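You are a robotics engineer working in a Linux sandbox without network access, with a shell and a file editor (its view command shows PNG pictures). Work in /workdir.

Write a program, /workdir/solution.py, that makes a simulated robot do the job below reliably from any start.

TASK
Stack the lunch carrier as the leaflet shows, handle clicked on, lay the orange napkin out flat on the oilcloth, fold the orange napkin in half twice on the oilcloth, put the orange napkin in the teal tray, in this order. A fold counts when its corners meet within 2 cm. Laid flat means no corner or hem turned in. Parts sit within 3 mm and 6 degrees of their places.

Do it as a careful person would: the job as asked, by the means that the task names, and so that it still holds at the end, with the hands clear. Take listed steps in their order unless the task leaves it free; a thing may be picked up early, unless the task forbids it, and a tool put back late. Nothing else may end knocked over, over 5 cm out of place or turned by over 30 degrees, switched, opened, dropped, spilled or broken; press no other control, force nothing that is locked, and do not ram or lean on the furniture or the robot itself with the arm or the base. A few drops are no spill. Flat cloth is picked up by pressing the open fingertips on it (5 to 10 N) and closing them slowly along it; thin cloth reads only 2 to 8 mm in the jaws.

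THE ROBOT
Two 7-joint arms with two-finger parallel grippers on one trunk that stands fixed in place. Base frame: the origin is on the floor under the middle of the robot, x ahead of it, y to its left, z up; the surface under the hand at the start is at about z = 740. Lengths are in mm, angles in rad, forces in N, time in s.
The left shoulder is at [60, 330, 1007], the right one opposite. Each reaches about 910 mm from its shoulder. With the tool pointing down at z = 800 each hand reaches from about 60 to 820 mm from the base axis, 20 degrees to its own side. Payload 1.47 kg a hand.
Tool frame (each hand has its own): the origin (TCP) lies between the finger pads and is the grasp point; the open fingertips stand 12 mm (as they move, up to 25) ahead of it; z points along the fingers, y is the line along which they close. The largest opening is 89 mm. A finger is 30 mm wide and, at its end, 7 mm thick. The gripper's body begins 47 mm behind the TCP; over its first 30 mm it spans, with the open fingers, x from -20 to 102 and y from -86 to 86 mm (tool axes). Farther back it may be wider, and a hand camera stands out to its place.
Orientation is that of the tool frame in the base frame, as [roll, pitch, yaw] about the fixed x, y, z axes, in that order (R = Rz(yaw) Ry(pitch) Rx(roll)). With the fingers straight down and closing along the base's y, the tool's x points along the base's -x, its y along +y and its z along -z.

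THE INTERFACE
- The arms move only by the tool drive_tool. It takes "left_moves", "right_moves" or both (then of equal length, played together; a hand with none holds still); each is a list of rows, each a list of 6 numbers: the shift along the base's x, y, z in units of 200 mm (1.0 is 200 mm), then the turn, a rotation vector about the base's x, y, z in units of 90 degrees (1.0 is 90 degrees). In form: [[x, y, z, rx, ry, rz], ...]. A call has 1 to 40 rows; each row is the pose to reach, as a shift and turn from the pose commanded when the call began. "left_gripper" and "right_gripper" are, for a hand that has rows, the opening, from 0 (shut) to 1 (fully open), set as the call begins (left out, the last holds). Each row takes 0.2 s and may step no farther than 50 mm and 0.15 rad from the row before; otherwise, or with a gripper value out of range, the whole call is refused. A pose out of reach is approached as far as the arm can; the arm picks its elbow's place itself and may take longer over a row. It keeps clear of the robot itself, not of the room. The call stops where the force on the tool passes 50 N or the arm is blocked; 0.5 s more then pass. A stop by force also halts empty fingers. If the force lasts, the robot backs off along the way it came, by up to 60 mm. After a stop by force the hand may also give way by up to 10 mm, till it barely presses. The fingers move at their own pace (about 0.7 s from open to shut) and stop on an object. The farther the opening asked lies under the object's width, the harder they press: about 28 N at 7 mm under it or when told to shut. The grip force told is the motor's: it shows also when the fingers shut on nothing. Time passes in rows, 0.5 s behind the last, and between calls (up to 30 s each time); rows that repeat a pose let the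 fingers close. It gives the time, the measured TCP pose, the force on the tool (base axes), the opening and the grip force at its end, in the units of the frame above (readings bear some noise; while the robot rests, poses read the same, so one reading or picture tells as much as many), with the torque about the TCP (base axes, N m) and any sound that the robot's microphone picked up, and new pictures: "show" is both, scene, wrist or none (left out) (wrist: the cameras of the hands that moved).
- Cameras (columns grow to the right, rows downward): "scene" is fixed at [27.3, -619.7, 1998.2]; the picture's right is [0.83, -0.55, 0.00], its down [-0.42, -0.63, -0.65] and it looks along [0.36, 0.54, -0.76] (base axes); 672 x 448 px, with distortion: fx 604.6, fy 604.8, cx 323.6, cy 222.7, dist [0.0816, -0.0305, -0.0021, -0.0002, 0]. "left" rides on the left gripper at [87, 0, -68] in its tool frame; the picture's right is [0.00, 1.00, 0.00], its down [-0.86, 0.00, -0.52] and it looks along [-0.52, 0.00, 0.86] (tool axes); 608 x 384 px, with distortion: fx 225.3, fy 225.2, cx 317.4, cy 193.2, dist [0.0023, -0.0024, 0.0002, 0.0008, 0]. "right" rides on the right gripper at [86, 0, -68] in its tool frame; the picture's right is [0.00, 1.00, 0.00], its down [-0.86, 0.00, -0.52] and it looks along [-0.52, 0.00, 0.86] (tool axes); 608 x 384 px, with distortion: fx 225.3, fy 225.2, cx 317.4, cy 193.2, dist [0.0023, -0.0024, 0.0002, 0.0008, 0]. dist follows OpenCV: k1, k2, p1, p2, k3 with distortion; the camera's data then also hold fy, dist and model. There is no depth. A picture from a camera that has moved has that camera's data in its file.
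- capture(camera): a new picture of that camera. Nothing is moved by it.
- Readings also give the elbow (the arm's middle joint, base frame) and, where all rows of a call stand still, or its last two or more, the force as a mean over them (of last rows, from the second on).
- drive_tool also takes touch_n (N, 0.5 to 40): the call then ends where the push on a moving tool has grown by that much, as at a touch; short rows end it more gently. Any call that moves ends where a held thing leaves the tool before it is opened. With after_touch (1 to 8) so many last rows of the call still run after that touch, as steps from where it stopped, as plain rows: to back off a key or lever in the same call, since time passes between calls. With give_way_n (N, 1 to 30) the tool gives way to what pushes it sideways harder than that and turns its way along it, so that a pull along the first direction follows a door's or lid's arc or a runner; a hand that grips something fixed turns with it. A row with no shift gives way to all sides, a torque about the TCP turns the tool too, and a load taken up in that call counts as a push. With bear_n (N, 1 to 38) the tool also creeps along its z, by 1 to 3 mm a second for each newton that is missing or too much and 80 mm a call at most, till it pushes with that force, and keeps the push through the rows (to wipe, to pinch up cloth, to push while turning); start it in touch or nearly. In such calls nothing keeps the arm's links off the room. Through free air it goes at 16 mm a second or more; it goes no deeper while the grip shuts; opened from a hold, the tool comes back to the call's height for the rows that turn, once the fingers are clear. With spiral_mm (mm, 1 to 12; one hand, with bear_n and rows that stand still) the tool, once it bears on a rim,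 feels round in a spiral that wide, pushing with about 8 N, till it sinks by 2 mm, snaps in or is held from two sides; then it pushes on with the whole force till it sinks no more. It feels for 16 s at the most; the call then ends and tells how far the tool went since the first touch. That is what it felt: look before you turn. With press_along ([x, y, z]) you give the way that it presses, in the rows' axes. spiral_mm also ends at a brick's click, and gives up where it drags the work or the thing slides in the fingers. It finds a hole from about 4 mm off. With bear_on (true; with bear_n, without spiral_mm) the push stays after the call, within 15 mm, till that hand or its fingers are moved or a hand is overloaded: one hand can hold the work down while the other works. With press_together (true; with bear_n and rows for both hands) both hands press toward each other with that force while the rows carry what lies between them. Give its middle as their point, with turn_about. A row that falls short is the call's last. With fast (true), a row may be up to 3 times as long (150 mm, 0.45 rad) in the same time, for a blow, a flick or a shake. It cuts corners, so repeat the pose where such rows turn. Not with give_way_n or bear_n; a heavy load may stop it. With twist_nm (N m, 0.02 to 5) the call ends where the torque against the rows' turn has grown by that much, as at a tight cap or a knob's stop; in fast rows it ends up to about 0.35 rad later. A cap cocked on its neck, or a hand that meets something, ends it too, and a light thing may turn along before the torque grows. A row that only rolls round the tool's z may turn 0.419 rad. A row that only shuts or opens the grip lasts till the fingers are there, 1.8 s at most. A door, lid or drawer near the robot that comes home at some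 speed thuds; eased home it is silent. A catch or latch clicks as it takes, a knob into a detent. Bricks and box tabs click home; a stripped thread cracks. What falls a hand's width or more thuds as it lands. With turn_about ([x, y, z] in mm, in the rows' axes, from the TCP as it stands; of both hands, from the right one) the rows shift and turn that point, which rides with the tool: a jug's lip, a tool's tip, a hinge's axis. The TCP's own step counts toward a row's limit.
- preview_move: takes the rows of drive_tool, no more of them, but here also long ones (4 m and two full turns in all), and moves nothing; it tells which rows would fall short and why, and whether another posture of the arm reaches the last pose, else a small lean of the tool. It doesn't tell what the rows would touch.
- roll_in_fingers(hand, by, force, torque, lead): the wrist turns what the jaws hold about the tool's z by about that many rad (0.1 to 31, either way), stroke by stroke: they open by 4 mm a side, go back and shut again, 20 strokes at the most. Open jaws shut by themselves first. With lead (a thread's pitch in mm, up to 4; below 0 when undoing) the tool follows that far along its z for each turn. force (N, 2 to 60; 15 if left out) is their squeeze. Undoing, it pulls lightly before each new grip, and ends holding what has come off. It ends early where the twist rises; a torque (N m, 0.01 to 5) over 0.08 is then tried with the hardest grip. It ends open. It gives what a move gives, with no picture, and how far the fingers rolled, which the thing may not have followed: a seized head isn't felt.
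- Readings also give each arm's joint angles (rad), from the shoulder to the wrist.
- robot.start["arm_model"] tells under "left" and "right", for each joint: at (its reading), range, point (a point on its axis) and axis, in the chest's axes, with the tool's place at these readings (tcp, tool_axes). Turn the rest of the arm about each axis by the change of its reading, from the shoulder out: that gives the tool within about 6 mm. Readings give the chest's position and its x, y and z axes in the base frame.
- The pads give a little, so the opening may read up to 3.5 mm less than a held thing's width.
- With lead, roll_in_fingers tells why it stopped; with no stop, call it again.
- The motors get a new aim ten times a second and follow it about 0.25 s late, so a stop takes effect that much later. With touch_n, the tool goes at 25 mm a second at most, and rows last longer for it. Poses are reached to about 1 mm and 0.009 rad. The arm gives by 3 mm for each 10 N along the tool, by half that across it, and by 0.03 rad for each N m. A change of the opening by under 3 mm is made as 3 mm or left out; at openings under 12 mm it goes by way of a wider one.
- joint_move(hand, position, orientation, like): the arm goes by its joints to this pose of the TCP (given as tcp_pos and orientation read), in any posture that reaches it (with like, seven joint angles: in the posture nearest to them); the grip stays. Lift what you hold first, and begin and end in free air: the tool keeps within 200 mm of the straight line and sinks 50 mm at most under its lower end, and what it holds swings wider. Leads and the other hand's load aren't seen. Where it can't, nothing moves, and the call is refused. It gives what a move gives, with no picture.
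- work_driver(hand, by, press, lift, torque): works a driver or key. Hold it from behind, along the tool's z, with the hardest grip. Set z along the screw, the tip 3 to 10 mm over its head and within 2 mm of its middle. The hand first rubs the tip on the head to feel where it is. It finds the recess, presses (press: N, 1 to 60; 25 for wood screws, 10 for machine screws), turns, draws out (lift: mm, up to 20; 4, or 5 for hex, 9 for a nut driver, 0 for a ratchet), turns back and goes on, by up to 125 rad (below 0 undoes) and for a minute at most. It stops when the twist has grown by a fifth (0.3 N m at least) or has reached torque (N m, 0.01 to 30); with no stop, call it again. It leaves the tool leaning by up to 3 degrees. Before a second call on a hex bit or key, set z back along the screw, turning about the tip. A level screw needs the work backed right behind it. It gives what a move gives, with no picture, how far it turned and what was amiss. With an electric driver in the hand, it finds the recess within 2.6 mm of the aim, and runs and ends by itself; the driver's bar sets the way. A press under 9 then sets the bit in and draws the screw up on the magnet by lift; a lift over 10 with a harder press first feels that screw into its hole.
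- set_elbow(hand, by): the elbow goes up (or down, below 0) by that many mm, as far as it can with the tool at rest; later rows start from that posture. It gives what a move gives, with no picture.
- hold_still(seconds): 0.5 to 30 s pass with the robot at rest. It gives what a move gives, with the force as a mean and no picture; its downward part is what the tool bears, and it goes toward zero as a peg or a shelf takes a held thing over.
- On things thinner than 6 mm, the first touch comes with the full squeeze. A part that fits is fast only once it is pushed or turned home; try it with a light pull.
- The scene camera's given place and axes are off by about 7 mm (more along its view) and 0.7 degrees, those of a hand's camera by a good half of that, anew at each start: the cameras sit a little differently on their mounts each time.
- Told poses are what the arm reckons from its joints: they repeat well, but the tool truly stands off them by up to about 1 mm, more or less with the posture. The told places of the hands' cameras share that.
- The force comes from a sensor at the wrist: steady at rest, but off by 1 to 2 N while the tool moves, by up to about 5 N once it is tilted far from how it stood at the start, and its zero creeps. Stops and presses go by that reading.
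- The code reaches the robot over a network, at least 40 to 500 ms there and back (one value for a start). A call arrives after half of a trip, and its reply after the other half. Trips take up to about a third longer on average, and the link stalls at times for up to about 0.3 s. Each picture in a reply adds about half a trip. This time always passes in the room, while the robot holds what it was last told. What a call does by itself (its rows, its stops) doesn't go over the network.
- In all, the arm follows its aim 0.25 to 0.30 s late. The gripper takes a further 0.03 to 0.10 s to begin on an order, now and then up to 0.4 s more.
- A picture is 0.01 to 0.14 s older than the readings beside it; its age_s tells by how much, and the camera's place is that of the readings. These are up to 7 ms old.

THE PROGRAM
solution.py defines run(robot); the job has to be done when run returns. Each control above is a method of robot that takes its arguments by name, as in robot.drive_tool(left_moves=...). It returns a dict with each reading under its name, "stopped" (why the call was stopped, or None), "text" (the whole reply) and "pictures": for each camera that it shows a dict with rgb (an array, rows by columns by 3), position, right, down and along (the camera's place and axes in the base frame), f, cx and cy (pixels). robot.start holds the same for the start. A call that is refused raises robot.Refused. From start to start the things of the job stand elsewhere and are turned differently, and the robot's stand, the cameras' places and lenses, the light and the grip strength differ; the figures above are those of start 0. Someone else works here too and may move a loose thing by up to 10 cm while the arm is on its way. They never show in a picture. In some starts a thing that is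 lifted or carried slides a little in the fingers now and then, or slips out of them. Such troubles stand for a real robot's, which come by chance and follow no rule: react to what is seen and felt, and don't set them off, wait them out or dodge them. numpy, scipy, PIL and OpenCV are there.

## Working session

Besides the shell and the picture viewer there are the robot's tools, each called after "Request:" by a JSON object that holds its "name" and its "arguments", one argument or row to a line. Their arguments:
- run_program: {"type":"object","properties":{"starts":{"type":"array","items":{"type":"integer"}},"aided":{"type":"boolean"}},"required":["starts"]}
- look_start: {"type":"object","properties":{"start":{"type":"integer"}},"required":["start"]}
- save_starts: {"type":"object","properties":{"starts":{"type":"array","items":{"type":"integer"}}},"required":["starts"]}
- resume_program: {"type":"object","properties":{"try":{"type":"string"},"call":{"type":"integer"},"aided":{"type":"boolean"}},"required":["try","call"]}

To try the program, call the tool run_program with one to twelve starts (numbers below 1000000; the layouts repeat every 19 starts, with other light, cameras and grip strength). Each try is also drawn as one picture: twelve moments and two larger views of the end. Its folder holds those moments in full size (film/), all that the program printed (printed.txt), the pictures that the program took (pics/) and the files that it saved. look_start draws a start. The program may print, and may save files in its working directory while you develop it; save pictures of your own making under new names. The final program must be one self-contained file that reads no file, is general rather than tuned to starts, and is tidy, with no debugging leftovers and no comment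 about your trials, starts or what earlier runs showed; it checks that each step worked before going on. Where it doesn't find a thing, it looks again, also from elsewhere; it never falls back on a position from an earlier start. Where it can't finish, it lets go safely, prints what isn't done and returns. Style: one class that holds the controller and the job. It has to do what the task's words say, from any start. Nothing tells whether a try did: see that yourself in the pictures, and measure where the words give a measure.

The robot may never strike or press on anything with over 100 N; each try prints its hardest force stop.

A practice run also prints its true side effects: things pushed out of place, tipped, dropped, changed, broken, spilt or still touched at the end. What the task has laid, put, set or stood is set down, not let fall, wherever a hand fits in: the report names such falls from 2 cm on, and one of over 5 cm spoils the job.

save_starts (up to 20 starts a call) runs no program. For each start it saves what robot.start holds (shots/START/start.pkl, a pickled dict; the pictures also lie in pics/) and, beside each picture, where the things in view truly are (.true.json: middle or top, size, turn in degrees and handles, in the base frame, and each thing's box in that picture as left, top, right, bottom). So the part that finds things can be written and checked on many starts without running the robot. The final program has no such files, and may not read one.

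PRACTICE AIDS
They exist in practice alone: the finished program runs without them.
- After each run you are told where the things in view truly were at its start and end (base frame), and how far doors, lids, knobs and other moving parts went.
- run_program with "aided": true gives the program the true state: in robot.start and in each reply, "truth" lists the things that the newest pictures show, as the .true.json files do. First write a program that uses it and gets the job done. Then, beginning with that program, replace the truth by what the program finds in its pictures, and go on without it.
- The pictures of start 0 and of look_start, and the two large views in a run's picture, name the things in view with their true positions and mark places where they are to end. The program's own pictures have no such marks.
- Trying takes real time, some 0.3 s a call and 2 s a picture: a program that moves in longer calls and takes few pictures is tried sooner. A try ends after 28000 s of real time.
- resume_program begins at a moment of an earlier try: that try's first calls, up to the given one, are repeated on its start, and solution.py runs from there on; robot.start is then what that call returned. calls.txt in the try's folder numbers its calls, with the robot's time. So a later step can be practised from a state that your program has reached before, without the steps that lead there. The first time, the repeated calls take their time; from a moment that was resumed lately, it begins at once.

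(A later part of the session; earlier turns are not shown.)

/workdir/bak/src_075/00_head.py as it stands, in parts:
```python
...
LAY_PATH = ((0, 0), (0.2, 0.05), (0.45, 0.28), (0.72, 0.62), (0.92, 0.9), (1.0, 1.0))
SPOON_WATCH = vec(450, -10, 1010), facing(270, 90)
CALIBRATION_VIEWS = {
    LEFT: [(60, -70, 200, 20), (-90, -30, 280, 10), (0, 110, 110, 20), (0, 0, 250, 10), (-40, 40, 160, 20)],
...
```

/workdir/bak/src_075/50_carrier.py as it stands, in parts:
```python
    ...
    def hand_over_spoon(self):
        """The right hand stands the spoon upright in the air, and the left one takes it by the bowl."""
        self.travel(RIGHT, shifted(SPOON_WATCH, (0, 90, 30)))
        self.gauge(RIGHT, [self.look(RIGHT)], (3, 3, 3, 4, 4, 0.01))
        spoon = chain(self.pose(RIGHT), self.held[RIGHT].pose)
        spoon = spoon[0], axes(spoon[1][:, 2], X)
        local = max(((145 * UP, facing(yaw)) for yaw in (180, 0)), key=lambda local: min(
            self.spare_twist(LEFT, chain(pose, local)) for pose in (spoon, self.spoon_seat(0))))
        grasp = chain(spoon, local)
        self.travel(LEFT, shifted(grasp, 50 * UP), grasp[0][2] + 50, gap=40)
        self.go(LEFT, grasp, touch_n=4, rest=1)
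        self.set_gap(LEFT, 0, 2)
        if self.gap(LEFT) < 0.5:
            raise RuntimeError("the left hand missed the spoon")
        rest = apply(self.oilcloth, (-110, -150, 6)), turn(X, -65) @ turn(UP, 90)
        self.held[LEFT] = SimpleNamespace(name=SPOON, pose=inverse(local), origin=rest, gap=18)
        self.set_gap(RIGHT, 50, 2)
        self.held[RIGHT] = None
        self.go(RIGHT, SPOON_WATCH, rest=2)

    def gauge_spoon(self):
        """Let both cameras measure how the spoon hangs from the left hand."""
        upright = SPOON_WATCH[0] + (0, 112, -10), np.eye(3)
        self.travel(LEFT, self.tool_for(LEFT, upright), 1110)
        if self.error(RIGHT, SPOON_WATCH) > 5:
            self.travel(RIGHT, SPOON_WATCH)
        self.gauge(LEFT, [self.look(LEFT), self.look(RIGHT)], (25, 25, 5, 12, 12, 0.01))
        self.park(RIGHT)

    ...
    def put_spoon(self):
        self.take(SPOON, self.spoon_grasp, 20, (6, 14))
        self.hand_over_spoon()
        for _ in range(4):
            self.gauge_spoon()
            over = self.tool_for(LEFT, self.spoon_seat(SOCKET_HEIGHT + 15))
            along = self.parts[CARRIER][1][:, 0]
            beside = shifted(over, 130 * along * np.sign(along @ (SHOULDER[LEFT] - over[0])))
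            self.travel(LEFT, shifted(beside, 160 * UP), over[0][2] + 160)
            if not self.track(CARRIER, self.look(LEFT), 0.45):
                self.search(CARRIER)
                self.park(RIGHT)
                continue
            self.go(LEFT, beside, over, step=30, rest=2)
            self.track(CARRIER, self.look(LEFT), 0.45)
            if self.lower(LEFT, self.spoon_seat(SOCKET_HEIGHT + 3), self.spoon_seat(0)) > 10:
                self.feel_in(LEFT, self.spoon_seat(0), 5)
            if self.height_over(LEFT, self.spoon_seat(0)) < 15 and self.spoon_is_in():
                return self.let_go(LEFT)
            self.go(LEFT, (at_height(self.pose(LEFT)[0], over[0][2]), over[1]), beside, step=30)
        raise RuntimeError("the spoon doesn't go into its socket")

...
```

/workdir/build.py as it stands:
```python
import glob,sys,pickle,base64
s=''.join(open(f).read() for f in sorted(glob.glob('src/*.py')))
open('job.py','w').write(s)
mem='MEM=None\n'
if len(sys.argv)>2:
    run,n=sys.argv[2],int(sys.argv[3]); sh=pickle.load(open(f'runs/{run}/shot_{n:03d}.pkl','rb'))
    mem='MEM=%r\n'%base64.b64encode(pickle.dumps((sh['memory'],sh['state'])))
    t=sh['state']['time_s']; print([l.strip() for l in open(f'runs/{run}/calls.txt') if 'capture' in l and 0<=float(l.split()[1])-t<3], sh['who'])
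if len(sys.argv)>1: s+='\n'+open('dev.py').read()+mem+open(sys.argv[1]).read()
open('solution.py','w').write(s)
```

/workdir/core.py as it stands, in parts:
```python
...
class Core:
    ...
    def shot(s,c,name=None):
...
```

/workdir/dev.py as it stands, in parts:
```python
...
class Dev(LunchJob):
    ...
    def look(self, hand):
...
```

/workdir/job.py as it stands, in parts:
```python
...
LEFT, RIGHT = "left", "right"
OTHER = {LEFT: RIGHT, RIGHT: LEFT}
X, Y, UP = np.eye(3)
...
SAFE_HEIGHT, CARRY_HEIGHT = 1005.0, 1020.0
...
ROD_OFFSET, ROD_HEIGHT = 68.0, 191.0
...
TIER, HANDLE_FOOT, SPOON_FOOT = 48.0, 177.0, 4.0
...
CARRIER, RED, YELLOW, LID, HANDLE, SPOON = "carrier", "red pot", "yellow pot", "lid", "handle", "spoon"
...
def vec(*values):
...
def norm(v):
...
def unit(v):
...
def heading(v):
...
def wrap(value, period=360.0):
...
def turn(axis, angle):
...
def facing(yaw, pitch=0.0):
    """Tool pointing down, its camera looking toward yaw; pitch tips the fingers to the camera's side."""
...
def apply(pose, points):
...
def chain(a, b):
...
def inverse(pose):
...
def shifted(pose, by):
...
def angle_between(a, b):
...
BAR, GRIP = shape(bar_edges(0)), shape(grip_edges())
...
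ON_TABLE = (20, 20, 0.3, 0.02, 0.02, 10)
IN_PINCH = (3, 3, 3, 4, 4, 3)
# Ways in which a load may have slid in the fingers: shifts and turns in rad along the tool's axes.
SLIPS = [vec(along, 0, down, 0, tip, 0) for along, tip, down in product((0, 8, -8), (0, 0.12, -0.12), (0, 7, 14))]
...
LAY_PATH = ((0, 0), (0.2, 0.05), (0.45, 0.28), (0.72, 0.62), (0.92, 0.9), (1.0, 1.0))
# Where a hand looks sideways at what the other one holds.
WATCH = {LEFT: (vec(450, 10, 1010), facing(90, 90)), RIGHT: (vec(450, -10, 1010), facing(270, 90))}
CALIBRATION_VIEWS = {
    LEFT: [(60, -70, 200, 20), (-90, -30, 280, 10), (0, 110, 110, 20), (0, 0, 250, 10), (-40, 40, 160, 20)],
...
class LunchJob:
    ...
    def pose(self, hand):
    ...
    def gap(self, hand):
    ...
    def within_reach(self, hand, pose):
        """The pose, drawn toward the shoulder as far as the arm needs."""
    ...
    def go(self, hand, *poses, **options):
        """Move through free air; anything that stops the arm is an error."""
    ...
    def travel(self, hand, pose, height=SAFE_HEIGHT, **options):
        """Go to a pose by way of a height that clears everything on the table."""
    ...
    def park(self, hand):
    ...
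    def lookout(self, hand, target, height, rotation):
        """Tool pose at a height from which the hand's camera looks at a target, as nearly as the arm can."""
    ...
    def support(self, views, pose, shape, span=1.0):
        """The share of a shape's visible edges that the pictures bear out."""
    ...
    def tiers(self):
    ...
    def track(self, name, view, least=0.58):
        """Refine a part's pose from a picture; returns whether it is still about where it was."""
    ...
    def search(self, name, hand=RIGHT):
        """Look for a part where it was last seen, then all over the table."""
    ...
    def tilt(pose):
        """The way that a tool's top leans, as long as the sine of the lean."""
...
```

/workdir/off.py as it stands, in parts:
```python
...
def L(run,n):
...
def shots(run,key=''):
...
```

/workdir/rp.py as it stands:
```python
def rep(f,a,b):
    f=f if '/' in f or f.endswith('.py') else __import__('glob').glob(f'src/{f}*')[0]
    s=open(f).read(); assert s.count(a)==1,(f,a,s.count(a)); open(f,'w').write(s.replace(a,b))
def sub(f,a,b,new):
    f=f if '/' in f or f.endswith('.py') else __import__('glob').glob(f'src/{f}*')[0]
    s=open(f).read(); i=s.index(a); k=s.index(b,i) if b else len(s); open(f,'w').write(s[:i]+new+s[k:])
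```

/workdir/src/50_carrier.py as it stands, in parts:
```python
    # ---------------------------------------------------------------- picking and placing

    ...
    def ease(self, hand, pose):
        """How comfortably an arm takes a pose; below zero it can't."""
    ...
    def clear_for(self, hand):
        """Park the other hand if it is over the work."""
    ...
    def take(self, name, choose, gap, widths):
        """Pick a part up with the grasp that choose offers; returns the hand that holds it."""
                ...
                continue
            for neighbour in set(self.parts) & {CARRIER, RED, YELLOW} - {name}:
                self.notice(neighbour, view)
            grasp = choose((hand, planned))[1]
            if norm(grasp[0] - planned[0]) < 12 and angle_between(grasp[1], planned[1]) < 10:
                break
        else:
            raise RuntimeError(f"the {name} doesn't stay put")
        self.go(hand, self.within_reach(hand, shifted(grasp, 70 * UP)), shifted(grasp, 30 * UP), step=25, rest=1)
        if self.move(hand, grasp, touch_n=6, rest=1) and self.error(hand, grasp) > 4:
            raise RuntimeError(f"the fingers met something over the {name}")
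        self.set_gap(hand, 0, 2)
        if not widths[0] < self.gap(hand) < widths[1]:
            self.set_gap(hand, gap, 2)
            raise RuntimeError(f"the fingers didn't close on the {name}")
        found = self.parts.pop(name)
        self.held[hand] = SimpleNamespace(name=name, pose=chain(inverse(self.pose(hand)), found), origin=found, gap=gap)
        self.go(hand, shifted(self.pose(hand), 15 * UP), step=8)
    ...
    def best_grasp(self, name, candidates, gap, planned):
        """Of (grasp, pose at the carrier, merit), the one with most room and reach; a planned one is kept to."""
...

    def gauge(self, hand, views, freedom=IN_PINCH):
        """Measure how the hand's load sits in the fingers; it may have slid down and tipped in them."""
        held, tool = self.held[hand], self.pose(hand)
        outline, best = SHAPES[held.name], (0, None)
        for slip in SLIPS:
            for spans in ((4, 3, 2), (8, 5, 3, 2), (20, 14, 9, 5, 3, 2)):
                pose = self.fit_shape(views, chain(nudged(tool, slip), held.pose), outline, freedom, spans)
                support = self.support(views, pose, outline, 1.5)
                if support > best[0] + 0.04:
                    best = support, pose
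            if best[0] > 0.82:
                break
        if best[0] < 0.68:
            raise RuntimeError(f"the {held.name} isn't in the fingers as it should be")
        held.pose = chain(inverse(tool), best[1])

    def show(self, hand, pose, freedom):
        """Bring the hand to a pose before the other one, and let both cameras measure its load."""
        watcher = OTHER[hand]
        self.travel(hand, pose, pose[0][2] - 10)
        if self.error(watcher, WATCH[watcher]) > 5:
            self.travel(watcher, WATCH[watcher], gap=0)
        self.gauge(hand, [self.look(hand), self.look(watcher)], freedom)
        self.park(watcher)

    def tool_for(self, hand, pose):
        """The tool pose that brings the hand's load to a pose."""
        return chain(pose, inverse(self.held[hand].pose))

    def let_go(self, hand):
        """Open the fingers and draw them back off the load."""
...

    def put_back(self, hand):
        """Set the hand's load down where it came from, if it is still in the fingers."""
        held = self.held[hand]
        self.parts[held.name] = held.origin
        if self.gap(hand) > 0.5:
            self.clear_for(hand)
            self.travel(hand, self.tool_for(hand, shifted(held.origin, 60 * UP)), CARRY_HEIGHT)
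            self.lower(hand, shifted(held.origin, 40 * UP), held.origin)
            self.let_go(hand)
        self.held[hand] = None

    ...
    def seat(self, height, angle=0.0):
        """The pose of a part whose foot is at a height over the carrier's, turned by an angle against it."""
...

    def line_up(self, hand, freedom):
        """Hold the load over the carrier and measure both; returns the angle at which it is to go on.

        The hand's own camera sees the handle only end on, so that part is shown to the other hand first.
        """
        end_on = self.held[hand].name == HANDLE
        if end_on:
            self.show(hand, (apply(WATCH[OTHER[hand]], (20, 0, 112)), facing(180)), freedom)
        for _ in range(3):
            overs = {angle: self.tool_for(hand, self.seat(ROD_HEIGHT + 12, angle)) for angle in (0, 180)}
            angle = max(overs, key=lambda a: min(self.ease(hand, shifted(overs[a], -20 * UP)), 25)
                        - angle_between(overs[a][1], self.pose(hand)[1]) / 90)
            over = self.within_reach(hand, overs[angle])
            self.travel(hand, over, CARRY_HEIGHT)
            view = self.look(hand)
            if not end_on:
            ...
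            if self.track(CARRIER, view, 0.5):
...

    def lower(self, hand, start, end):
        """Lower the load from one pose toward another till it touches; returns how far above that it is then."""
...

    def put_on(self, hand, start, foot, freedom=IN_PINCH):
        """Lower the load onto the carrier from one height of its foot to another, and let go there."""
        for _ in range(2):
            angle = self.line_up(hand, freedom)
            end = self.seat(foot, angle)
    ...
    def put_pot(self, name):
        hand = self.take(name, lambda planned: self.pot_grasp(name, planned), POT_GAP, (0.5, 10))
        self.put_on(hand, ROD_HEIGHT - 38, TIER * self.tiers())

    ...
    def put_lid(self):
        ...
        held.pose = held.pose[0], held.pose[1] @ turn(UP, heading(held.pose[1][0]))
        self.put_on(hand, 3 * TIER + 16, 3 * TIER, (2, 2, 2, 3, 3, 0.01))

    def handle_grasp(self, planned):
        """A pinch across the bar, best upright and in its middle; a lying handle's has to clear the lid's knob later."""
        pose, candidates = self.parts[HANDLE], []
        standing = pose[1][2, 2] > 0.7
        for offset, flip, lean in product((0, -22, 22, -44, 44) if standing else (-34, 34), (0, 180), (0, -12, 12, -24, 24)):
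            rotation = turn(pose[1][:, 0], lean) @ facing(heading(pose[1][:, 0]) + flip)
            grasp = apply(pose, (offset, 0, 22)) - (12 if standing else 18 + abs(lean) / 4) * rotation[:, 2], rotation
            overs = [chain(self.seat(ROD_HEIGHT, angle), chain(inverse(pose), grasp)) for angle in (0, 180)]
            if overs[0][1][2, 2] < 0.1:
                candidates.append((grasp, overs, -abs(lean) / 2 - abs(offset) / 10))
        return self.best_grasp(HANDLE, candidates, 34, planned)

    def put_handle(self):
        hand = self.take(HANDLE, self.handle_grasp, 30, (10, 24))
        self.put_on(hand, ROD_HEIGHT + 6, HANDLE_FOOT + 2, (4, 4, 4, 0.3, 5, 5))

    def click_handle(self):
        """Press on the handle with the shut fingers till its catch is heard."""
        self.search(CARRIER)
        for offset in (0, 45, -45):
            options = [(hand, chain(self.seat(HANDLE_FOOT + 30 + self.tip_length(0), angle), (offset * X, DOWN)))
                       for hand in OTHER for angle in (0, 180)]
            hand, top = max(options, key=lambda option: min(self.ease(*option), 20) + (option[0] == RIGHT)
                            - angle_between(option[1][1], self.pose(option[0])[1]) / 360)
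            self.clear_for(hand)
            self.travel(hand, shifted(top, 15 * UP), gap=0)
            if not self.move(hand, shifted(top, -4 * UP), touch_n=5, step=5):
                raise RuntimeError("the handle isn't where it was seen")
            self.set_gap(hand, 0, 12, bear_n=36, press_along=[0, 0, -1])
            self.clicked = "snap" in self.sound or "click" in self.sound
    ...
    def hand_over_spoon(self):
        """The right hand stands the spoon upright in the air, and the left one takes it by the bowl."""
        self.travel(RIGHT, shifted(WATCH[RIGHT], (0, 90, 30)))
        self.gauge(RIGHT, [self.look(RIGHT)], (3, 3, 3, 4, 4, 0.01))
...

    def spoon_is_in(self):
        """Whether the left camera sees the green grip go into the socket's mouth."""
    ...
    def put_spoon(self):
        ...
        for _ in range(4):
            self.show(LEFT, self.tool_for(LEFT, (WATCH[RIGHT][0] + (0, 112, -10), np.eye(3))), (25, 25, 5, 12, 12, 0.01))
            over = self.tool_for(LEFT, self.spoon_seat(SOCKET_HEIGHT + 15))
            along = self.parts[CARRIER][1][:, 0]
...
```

View /workdir/tmp/a.png

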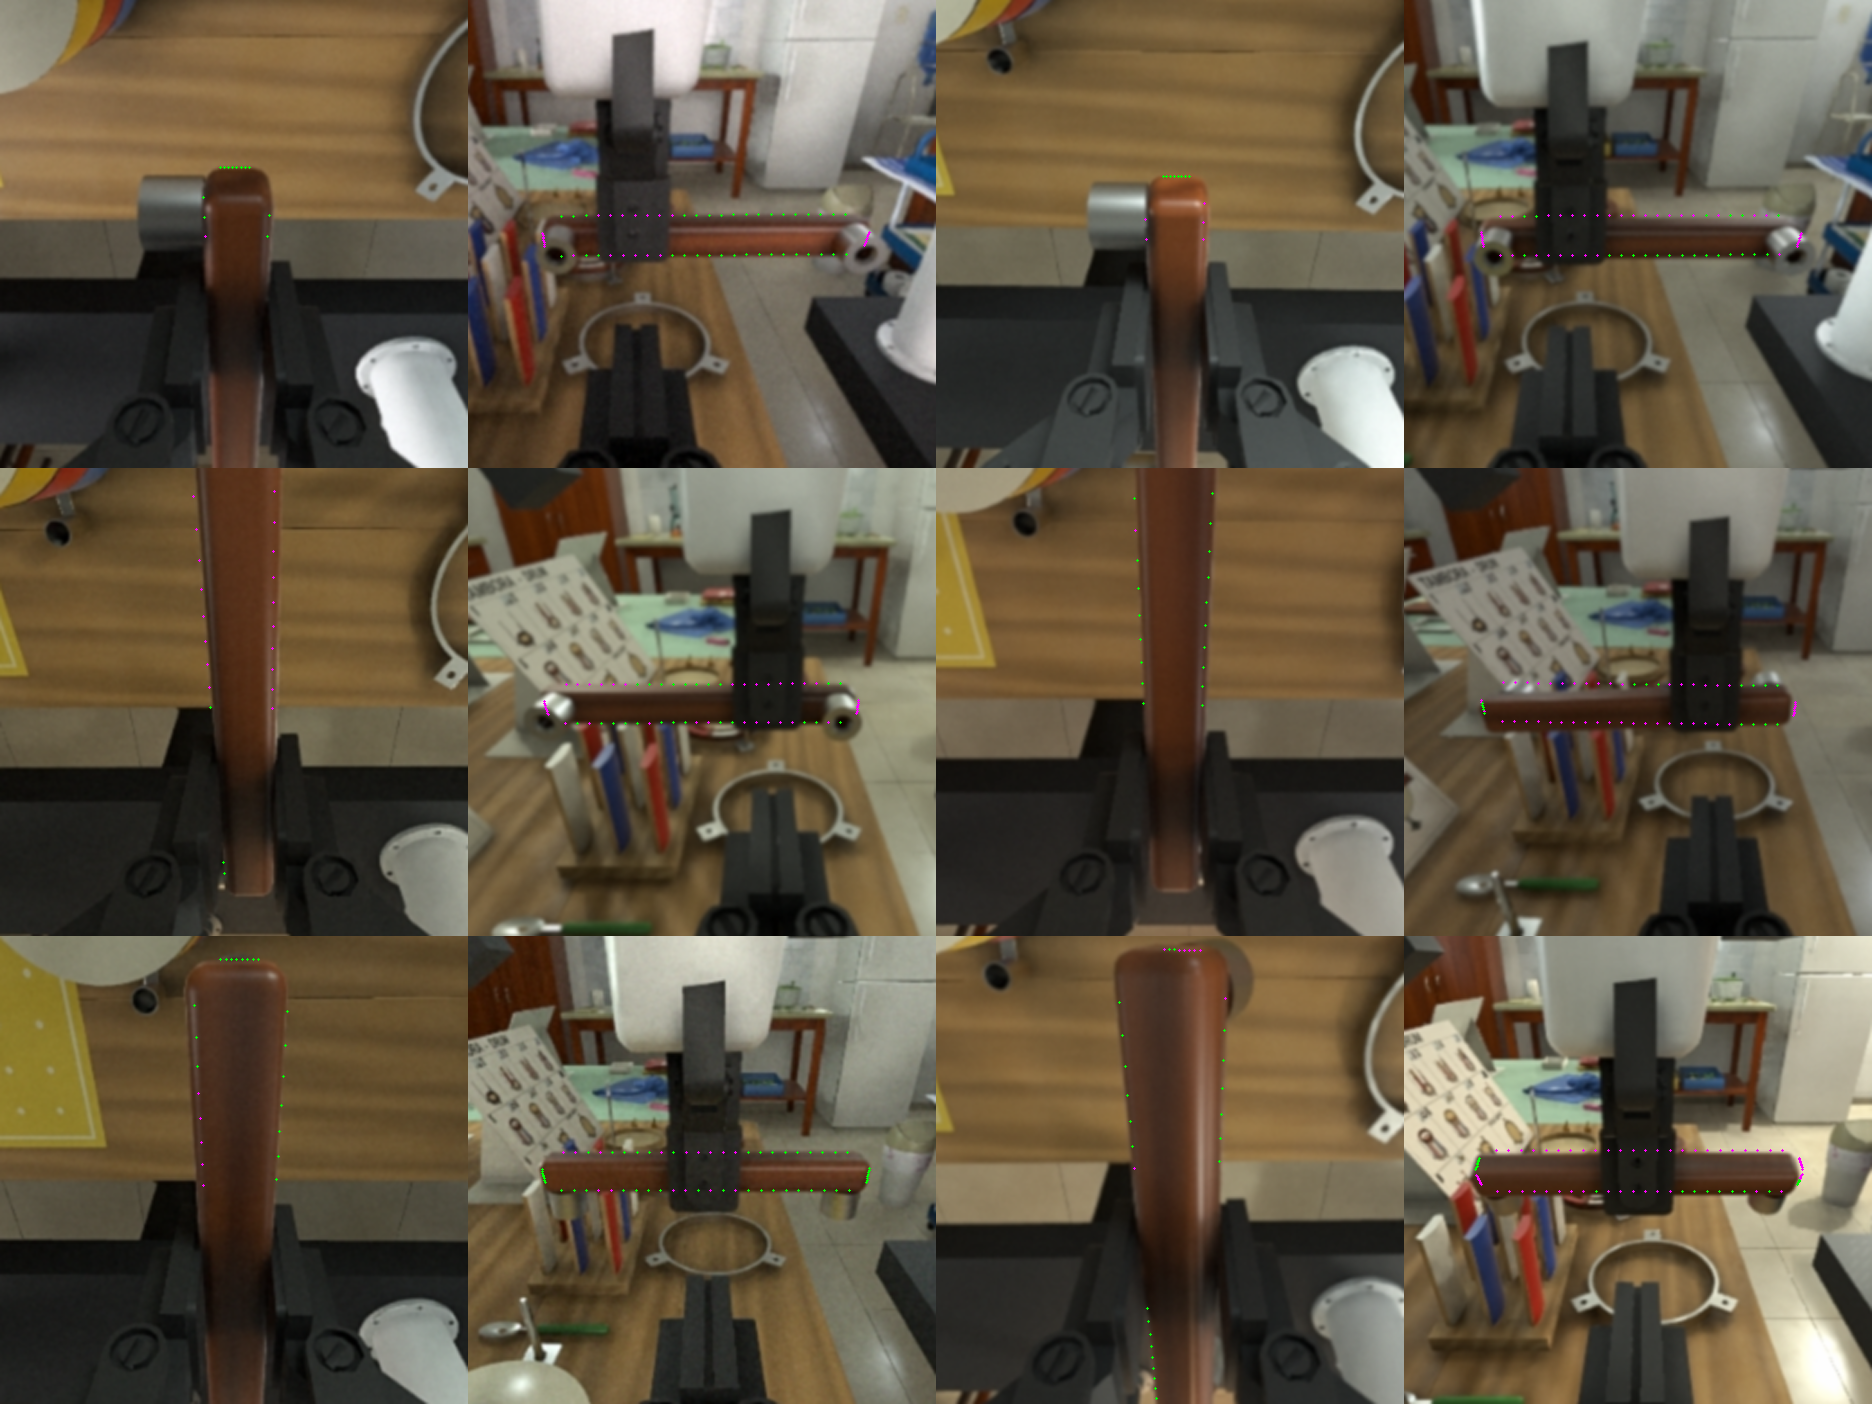

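```bash
cd /workdir && cat > t28.py <<'E'
from off import *
for run in ['076_start55','076_start70','076_start68','076_start60','076_start59','076_start61','067_start50','067_start51','067_start55','048_start42']:
  for n in shots(run,'line_up'):
    j,v=L(run,n); h=j.held[v.hand]
    if not h or h.name!=HANDLE or 'show' in j.shot['who']: continue
    T={t['name']:t for t in j.shot.get('truth') or []}; t=T.get('carrier handle'); y=T.get('yellow lunch pot')
    p=chain(j.pose(v.hand),h.pose); c0=j.parts[CARRIER]; ok=j.track(CARRIER,v,0.5); c=j.parts[CARRIER]
    if t and y: print(run,n,'horiz' if abs(j.pose(v.hand)[1][2,2])<.5 else 'vert ','handle err',apply(p,15*UP)-t['centre'],'%.1f'%wrap(heading(p[1][:,0])-t['yaw'],180),'carrier err before',(c0[0]-y['centre'])[:2],'after',(c[0]-y['centre'])[:2],'%.1f %.1f'%(wrap(heading(c0[1][:,0])-y['yaw'],180),wrap(heading(c[1][:,0])-y['yaw'],180)),ok)
    break
E
python t28.py; ./lg 076_start55 205 245 | cut -c1-190
```

```text
076_start55 26 horiz handle err [-0.25 -0.26 -0.05] -0.0 carrier err before [0.06 0.52] after [-1.16 -0.  ] -0.0 -0.6 True
076_start70 47 horiz handle err [ 0.55 -1.02 -0.78] -0.7 carrier err before [-0.78  1.24] after [-1.66  1.02] 0.3 -0.2 True
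076_start68 28 vert  handle err [ 0.67 -0.72 -0.01] 0.9 carrier err before [0.33 1.  ] after [0.86 0.36] -0.3 -0.3 True
076_start60 26 vert  handle err [-0.09 -0.11 -1.29] 0.2 carrier err before [-0.38 -0.05] after [-0.49 -0.04] -0.0 -0.7 True
076_start59 41 vert  handle err [ 0.    1.12 -1.66] 0.9 carrier err before [0.22 0.93] after [0.48 1.39] 0.5 -0.0 True
076_start61 32 vert  handle err [-0.02  0.88 -0.54] 0.6 carrier err before [ 0.12 -0.71] after [0.24 0.37] -0.4 -0.6 True
067_start50 30 horiz handle err [-3.44 -1.6   1.18] -2.0 carrier err before [-0.27 -0.27] after [-0.16 -0.65] 0.1 -0.0 True
067_start51 24 horiz handle err [-8.85  4.78 -0.28] -8.9 carrier err before [2.52 0.63] after [0.4  1.22] -2.8 -1.6 True
067_start55 24 horiz handle err [-1.22  0.51  0.39] -0.0 carrier err before [ 1.39 -1.12] after [ 0.22 -0.89] -0.0 -0.9 True
048_start42 25 vert  handle err [-0.41 -0.09 -0.14] -0.2 carrier err before [0.53 0.66] after [ 1.33 -0.13] -0.1 0.2 True
[211] park/travel l 27 [420.4 479.6 1025.1] F [0.1 -0.1 0.4] gap 0.0
[219] line_up/travel r 29 [546.4 -63.7 964. ] F [0.2 0.7 -1.7] gap 16.0
[219] LOOK 026 right put_handle/put_on/line_up
[219] track carrier True [563.8 -31. 739.9] 89.4 support 0.79 seen 66/140
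[221] lower/lower r 3 [545.1 -64.3 958.7] F [0. 0.6 -1.7] gap 16.0
[223] lower/lower r 3 [545.2 -63.8 948.5] F [1.6 1.8 -1.5] gap 16.0 {'touch_n': 4} STOP the force on the tool changed by as much as was asked; the
[226] put_on/feel_in r 8 [545.4 -64.2 940.2] F [1.9 2.7 7.3] gap 16.0 {'bear_n': 7, 'press_along': [0, 0, -1]}
[228] let_go/set_gap r 2 [545.7 -64. 940.4] F [0.4 0.5 -1.3] gap 30.0
[230] put_on/let_go r 3 [484.9 -64.3 935.9] F [0.4 0.1 -1.3] gap 30.0
[236] look_at/travel r 26 [523.2 -30.5 1039.8] F [0.1 -0.4 -0.2] gap 0.0
[236] LOOK 027 right glance/<genexpr>/look_at
[236] spot carrier True [564.4 -31.1 740.1] 89.2 [0. -0. 1.]
[239] look_at/travel r 3 [523.5 -30.6 1039.5] F [-0.1 0.1 0. ] gap 0.0
[239] LOOK 028 right glance/<genexpr>/look_at
[239] spot carrier True [564.5 -31. 740.1] 89.3 [-0. -0. 1.]
[245] click_handle/travel r 18 [563.8 -30.2 985.7] F [0.2 -0.3 -0.1] gap 0.0
```

```bash
cd /workdir && python - <<'E'
from rp import *
rep('00','''# Where a hand looks sideways at what the other one holds.
WATCH = {LEFT: (vec(450, 10, 1010), facing(90, 90)), RIGHT: (vec(450, -10, 1010), facing(270, 90))}
''','SPOON_WATCH = vec(450, -10, 1010), facing(270, 90)\n')
sub('50','    def show(','    def tool_for','')
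rep('50','            self.show(LEFT, self.tool_for(LEFT, (WATCH[RIGHT][0] + (0, 112, -10), np.eye(3))), (25, 25, 5, 12, 12, 0.01))\n','            self.gauge_spoon()\n')
s=open('src/50_carrier.py').read().replace('WATCH[RIGHT]','SPOON_WATCH'); open('src/50_carrier.py','w').write(s)
o=open('bak/src_075/50_carrier.py').read(); g=o[o.index('    def gauge_spoon'):o.index('    def spoon_is_in')]
rep('50','    def spoon_is_in',g+'    def spoon_is_in')
sub('50','    def line_up(','    def lower(','''    def line_up(self, hand, measure):
        """Hold the load over the carrier and measure both; returns the angle at which it is to go on."""
        for _ in range(3):
            overs = {angle: self.tool_for(hand, self.seat(ROD_HEIGHT + 12, angle)) for angle in (0, 180)}
            angle = max(overs, key=lambda a: min(self.ease(hand, shifted(overs[a], -20 * UP)), 25)
                        - angle_between(overs[a][1], self.pose(hand)[1]) / 90)
            over = self.within_reach(hand, overs[angle])
            self.clear_for(hand)
            self.travel(hand, over, CARRY_HEIGHT)
            view = self.look(hand)
            measure(view)
            if self.track(CARRIER, view, 0.5):
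                return angle
            self.travel(hand, self.within_reach(hand, shifted(over, 20 * UP - 60 * over[1][:, 0])), CARRY_HEIGHT)
            if self.track(CARRIER, self.look(hand), 0.5):
                self.travel(hand, over, CARRY_HEIGHT)
                return angle
            self.search(CARRIER, OTHER[hand])
        raise RuntimeError("the carrier doesn't stay put")

''')
rep('50','def put_on(self, hand, start, foot, freedom=IN_PINCH):','def put_on(self, hand, start, foot, measure):')
rep('50','self.line_up(hand, freedom)','self.line_up(hand, measure)')
rep('50','self.put_on(hand, ROD_HEIGHT - 38, TIER * self.tiers())','self.put_on(hand, ROD_HEIGHT - 38, TIER * self.tiers(), lambda view: self.gauge(hand, [view], (3, 3, 3, 4, 4, 3)))')
rep('50','3 * TIER, (2, 2, 2, 3, 3, 0.01))','3 * TIER, lambda view: self.gauge(hand, [view], (2, 2, 2, 3, 3, 0.01)))')
rep('50','def gauge(self, hand, views, freedom=IN_PINCH):','def gauge(self, hand, views, freedom):')
rep('00','IN_PINCH = (3, 3, 3, 4, 4, 3)\n','')
rep('dev.py','freedom=IN_PINCH','freedom')
sub('50','    def handle_grasp','    def click_handle','''    def handle_grasp(self, planned):
        """A pinch across the bar, best upright and in its middle; a lying handle's has to clear the lid's knob later."""
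        pose, candidates = self.parts[HANDLE], []
        standing = pose[1][2, 2] > 0.7
        for offset, flip, lean in product((0, -22, 22, -44, 44) if standing else (-34, 34), (0, 180), (0, -12, 12, -24, 24)):
            rotation = turn(pose[1][:, 0], lean) @ facing(heading(pose[1][:, 0]) + flip)
            grasp = apply(pose, (offset, 0, 22)) - (12 if standing else 18 + abs(lean) / 4) * rotation[:, 2], rotation
            overs = [chain(self.seat(ROD_HEIGHT, angle), chain(inverse(pose), grasp)) for angle in (0, 180)]
            candidates.append((grasp, [grasp] if lean else overs, -abs(lean) - abs(offset) / 10))
        return self.best_grasp(HANDLE, candidates, 34, planned)

    def gauge_handle(self, hand):
        """Let the other camera look down on a handle that is held from the side: a slide would take it off the rods."""
        if self.pose(hand)[1][2, 2] > -0.5:
            watcher, height = OTHER[hand], CARRY_HEIGHT + 90
            self.travel(watcher, self.lookout(watcher, self.seat(ROD_HEIGHT)[0] - 50 * X, height, facing(180, 17)), height, gap=0)
            self.gauge(hand, [self.look(watcher)], (6, 6, 0.1, 0.1, 0.1, 6))
            self.park(watcher)

    def put_handle(self):
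        """Set the handle on the rods; one that only a leaning hand can get at is first moved clear of the carrier."""
        hand = self.take(HANDLE, self.handle_grasp, 30, (10, 24))
        away = self.tilt(self.pose(hand))
        if norm(away) > 0.1:
            self.set_down(hand, shifted(self.held[hand].origin, 40 * unit(away)))
            hand = self.take(HANDLE, self.handle_grasp, 30, (10, 24))
        self.put_on(hand, ROD_HEIGHT + 6, HANDLE_FOOT + 2, lambda _: self.gauge_handle(hand))

''')
sub('50','    def put_back','    # ------','''    def set_down(self, hand, pose):
        """Lower the hand's load, from close above, to a pose on the table, and let go."""
        self.parts[self.held[hand].name] = pose
        self.lower(hand, shifted(pose, 20 * UP), pose)
        self.let_go(hand)

    def put_back(self, hand):
        """Set the hand's load down where it came from, if it is still in the fingers."""
        held = self.held[hand]
        self.parts[held.name] = held.origin
        if self.gap(hand) > 0.5:
            self.clear_for(hand)
            self.travel(hand, self.tool_for(hand, shifted(held.origin, 60 * UP)), CARRY_HEIGHT)
            self.set_down(hand, held.origin)
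        self.held[hand] = None

''')
rep('50','''        self.go(hand, self.within_reach(hand, shifted(grasp, 70 * UP)), shifted(grasp, 30 * UP), step=25, rest=1)
''','''        back = -grasp[1][:, 2]
        self.go(hand, self.within_reach(hand, shifted(grasp, 70 * back)), shifted(grasp, 30 * back), step=25, rest=1)
''')
E
./lg 076_start50 60 135 | grep -v "LOOK\|spot" | cut -c1-170 | head -60
```

```text
[60] take/travel r 19 [339.4 37.5 909.1] F [0. -0.2 0.6] gap 24.1
[60] track red pot True [391.1 30.3 739.9] 80.6 support 0.85 seen 142/160
[63] put_pot/take r 5 [339.3 38.3 828.6] F [0. -0.1 0.4] gap 24.1
[65] put_pot/take r 2 [339.4 38.4 798.8] F [0. -0.3 0.6] gap 24.1 {'touch_n': 6}
[67] take/set_gap r 2 [339.3 38.4 799. ] F [0.1 -0.2 0.7] gap 5.2
[68] put_pot/take r 2 [339.3 38.2 813.7] F [-0.4 0.5 -2.5] gap 5.2
[71] line_up/travel r 12 [481.7 19.6 1002. ] F [0.3 -0.3 -2.2] gap 5.2
[71] gauge red pot [-1.3 -0.5 -1. ] [0.4 0.4 0.4] support 0.94
[71] track carrier True [533.9 22.3 740. ] -89.0 support 0.84 seen 111/228
[73] lower/lower r 2 [480.1 21.6 967.5] F [0.3 -0.3 -2.2] gap 5.2
[75] lower/lower r 4 [480.3 21.8 952.6] F [-0.1 -0.1 -2.1] gap 5.2
[80] lower/lower r 14 [480.9 21.7 847.2] F [-0.2 -0.5 -1.2] gap 5.2 {'touch_n': 4} STOP the force on the tool changed by as much as was asked; the
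[82] let_go/set_gap r 2 [481. 21.8 847.4] F [0. -0.2 0.8] gap 24.1
[83] put_on/let_go r 3 [480.2 21.3 907.7] F [0.5 -0.4 0.6] gap 24.1
[88] look_at/travel r 20 [493.5 21.8 1039.6] F [0.4 -0.2 0.5] gap 0.0
[91] look_at/travel r 6 [661.3 19. 1040.4] F [-0.2 -0.1 1. ] gap 0.0
[98] take/travel r 24 [655.7 -6.6 908.7] F [-0.1 0.1 0.9] gap 24.1
[98] track yellow pot True [701.2 20.5 740. ] 89.8 support 0.95 seen 147/160
[100] put_pot/take r 5 [655.1 -5.6 828.8] F [0.2 0. 0.5] gap 24.1
[103] put_pot/take r 2 [655.1 -5.7 799.1] F [0.1 -0.4 0.6] gap 24.1 {'touch_n': 6}
[104] take/set_gap r 2 [655. -5.6 799.1] F [0.3 -0.2 0.5] gap 0.0
[106] take/set_gap r 2 [655. -5.6 799.1] F [0.1 -0.4 0.6] gap 24.1
[106] TROUBLE the fingers didn't close on the yellow pot
[112] look_at/travel r 26 [492.7 22.3 1039.5] F [0. -0.2 0.4] gap 0.0
[116] look_at/travel r 13 [513.5 56.7 1039.8] F [0.1 0.1 0.8] gap 0.0
[123] look_at/travel r 23 [513.6 -13. 1039.9] F [0.2 -0.4 0. ] gap 0.0
[127] look_at/travel r 13 [660.6 20.5 1039.5] F [0.2 -0.1 0.6] gap 0.0
[132] park/travel r 15 [419.5 -479.9 1024.4] F [0. 0. 0.5] gap 0.0
[133] rearrange right [0.1 -0.3 -0.5 2.2 -0.2 1.3 -0.3] [-0.1 -0.3 -0.3 2.2 -0.1 1.3 -0.3]
```

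```bash
cd /workdir && cat > x_h1.py <<'E'
def run(robot):
    j=Dev(robot); j.loud=True; out=[]
    g=j.gauge
    def gauge(hand,views,freedom):
        old=j.held[hand].pose
        try: g(hand,views,freedom)
        finally:
            if j.held[hand].name==HANDLE:
                t=j.T['carrier handle']; p=chain(j.pose(hand),j.held[hand].pose); d=chain(inverse(old),j.held[hand].pose)
                print('gauge',hand[0],'chg',d[0],np.degrees(Rotation.from_matrix(d[1]).as_rotvec()),'err',apply(p,15*UP)-t['centre'],'yaw %.1f'%wrap(heading(p[1][:,0])-t['yaw'],180),'sup',['%.2f'%j.support([v],p,BAR,1.5) for v in views])
    j.gauge=gauge
    lo=j.lower
    def lower(hand,a,b):
        r=lo(hand,a,b)
        if j.held[hand].name==HANDLE: print('lower %.1f'%r)
        return r
    j.lower=lower
    if int(robot.start['left_tcp_pos'][0])%2==0:
        bg=j.best_grasp; n=[0]
        def best(name,c,gap,planned):
            if name==HANDLE and j.parts[HANDLE][1][2,2]>.7 and n[0]<2: c=[x for x in c if x[0][1][1,2]>0.35]; print('lean'); n[0]+=1
            return bg(name,c,gap,planned)
        j.best_grasp=best
    def stop(): raise RuntimeError('stop; clicked %s'%j.clicked)
    j.put_spoon=lambda:None; j.spoon_is_in=lambda:True; ach=j.achieve
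    j.achieve=lambda lack,*a: stop() if 'spoon' in lack else ach(lack,*a)
    j.run()
E
python build.py x_h1.py
```

```text
(no output)
```

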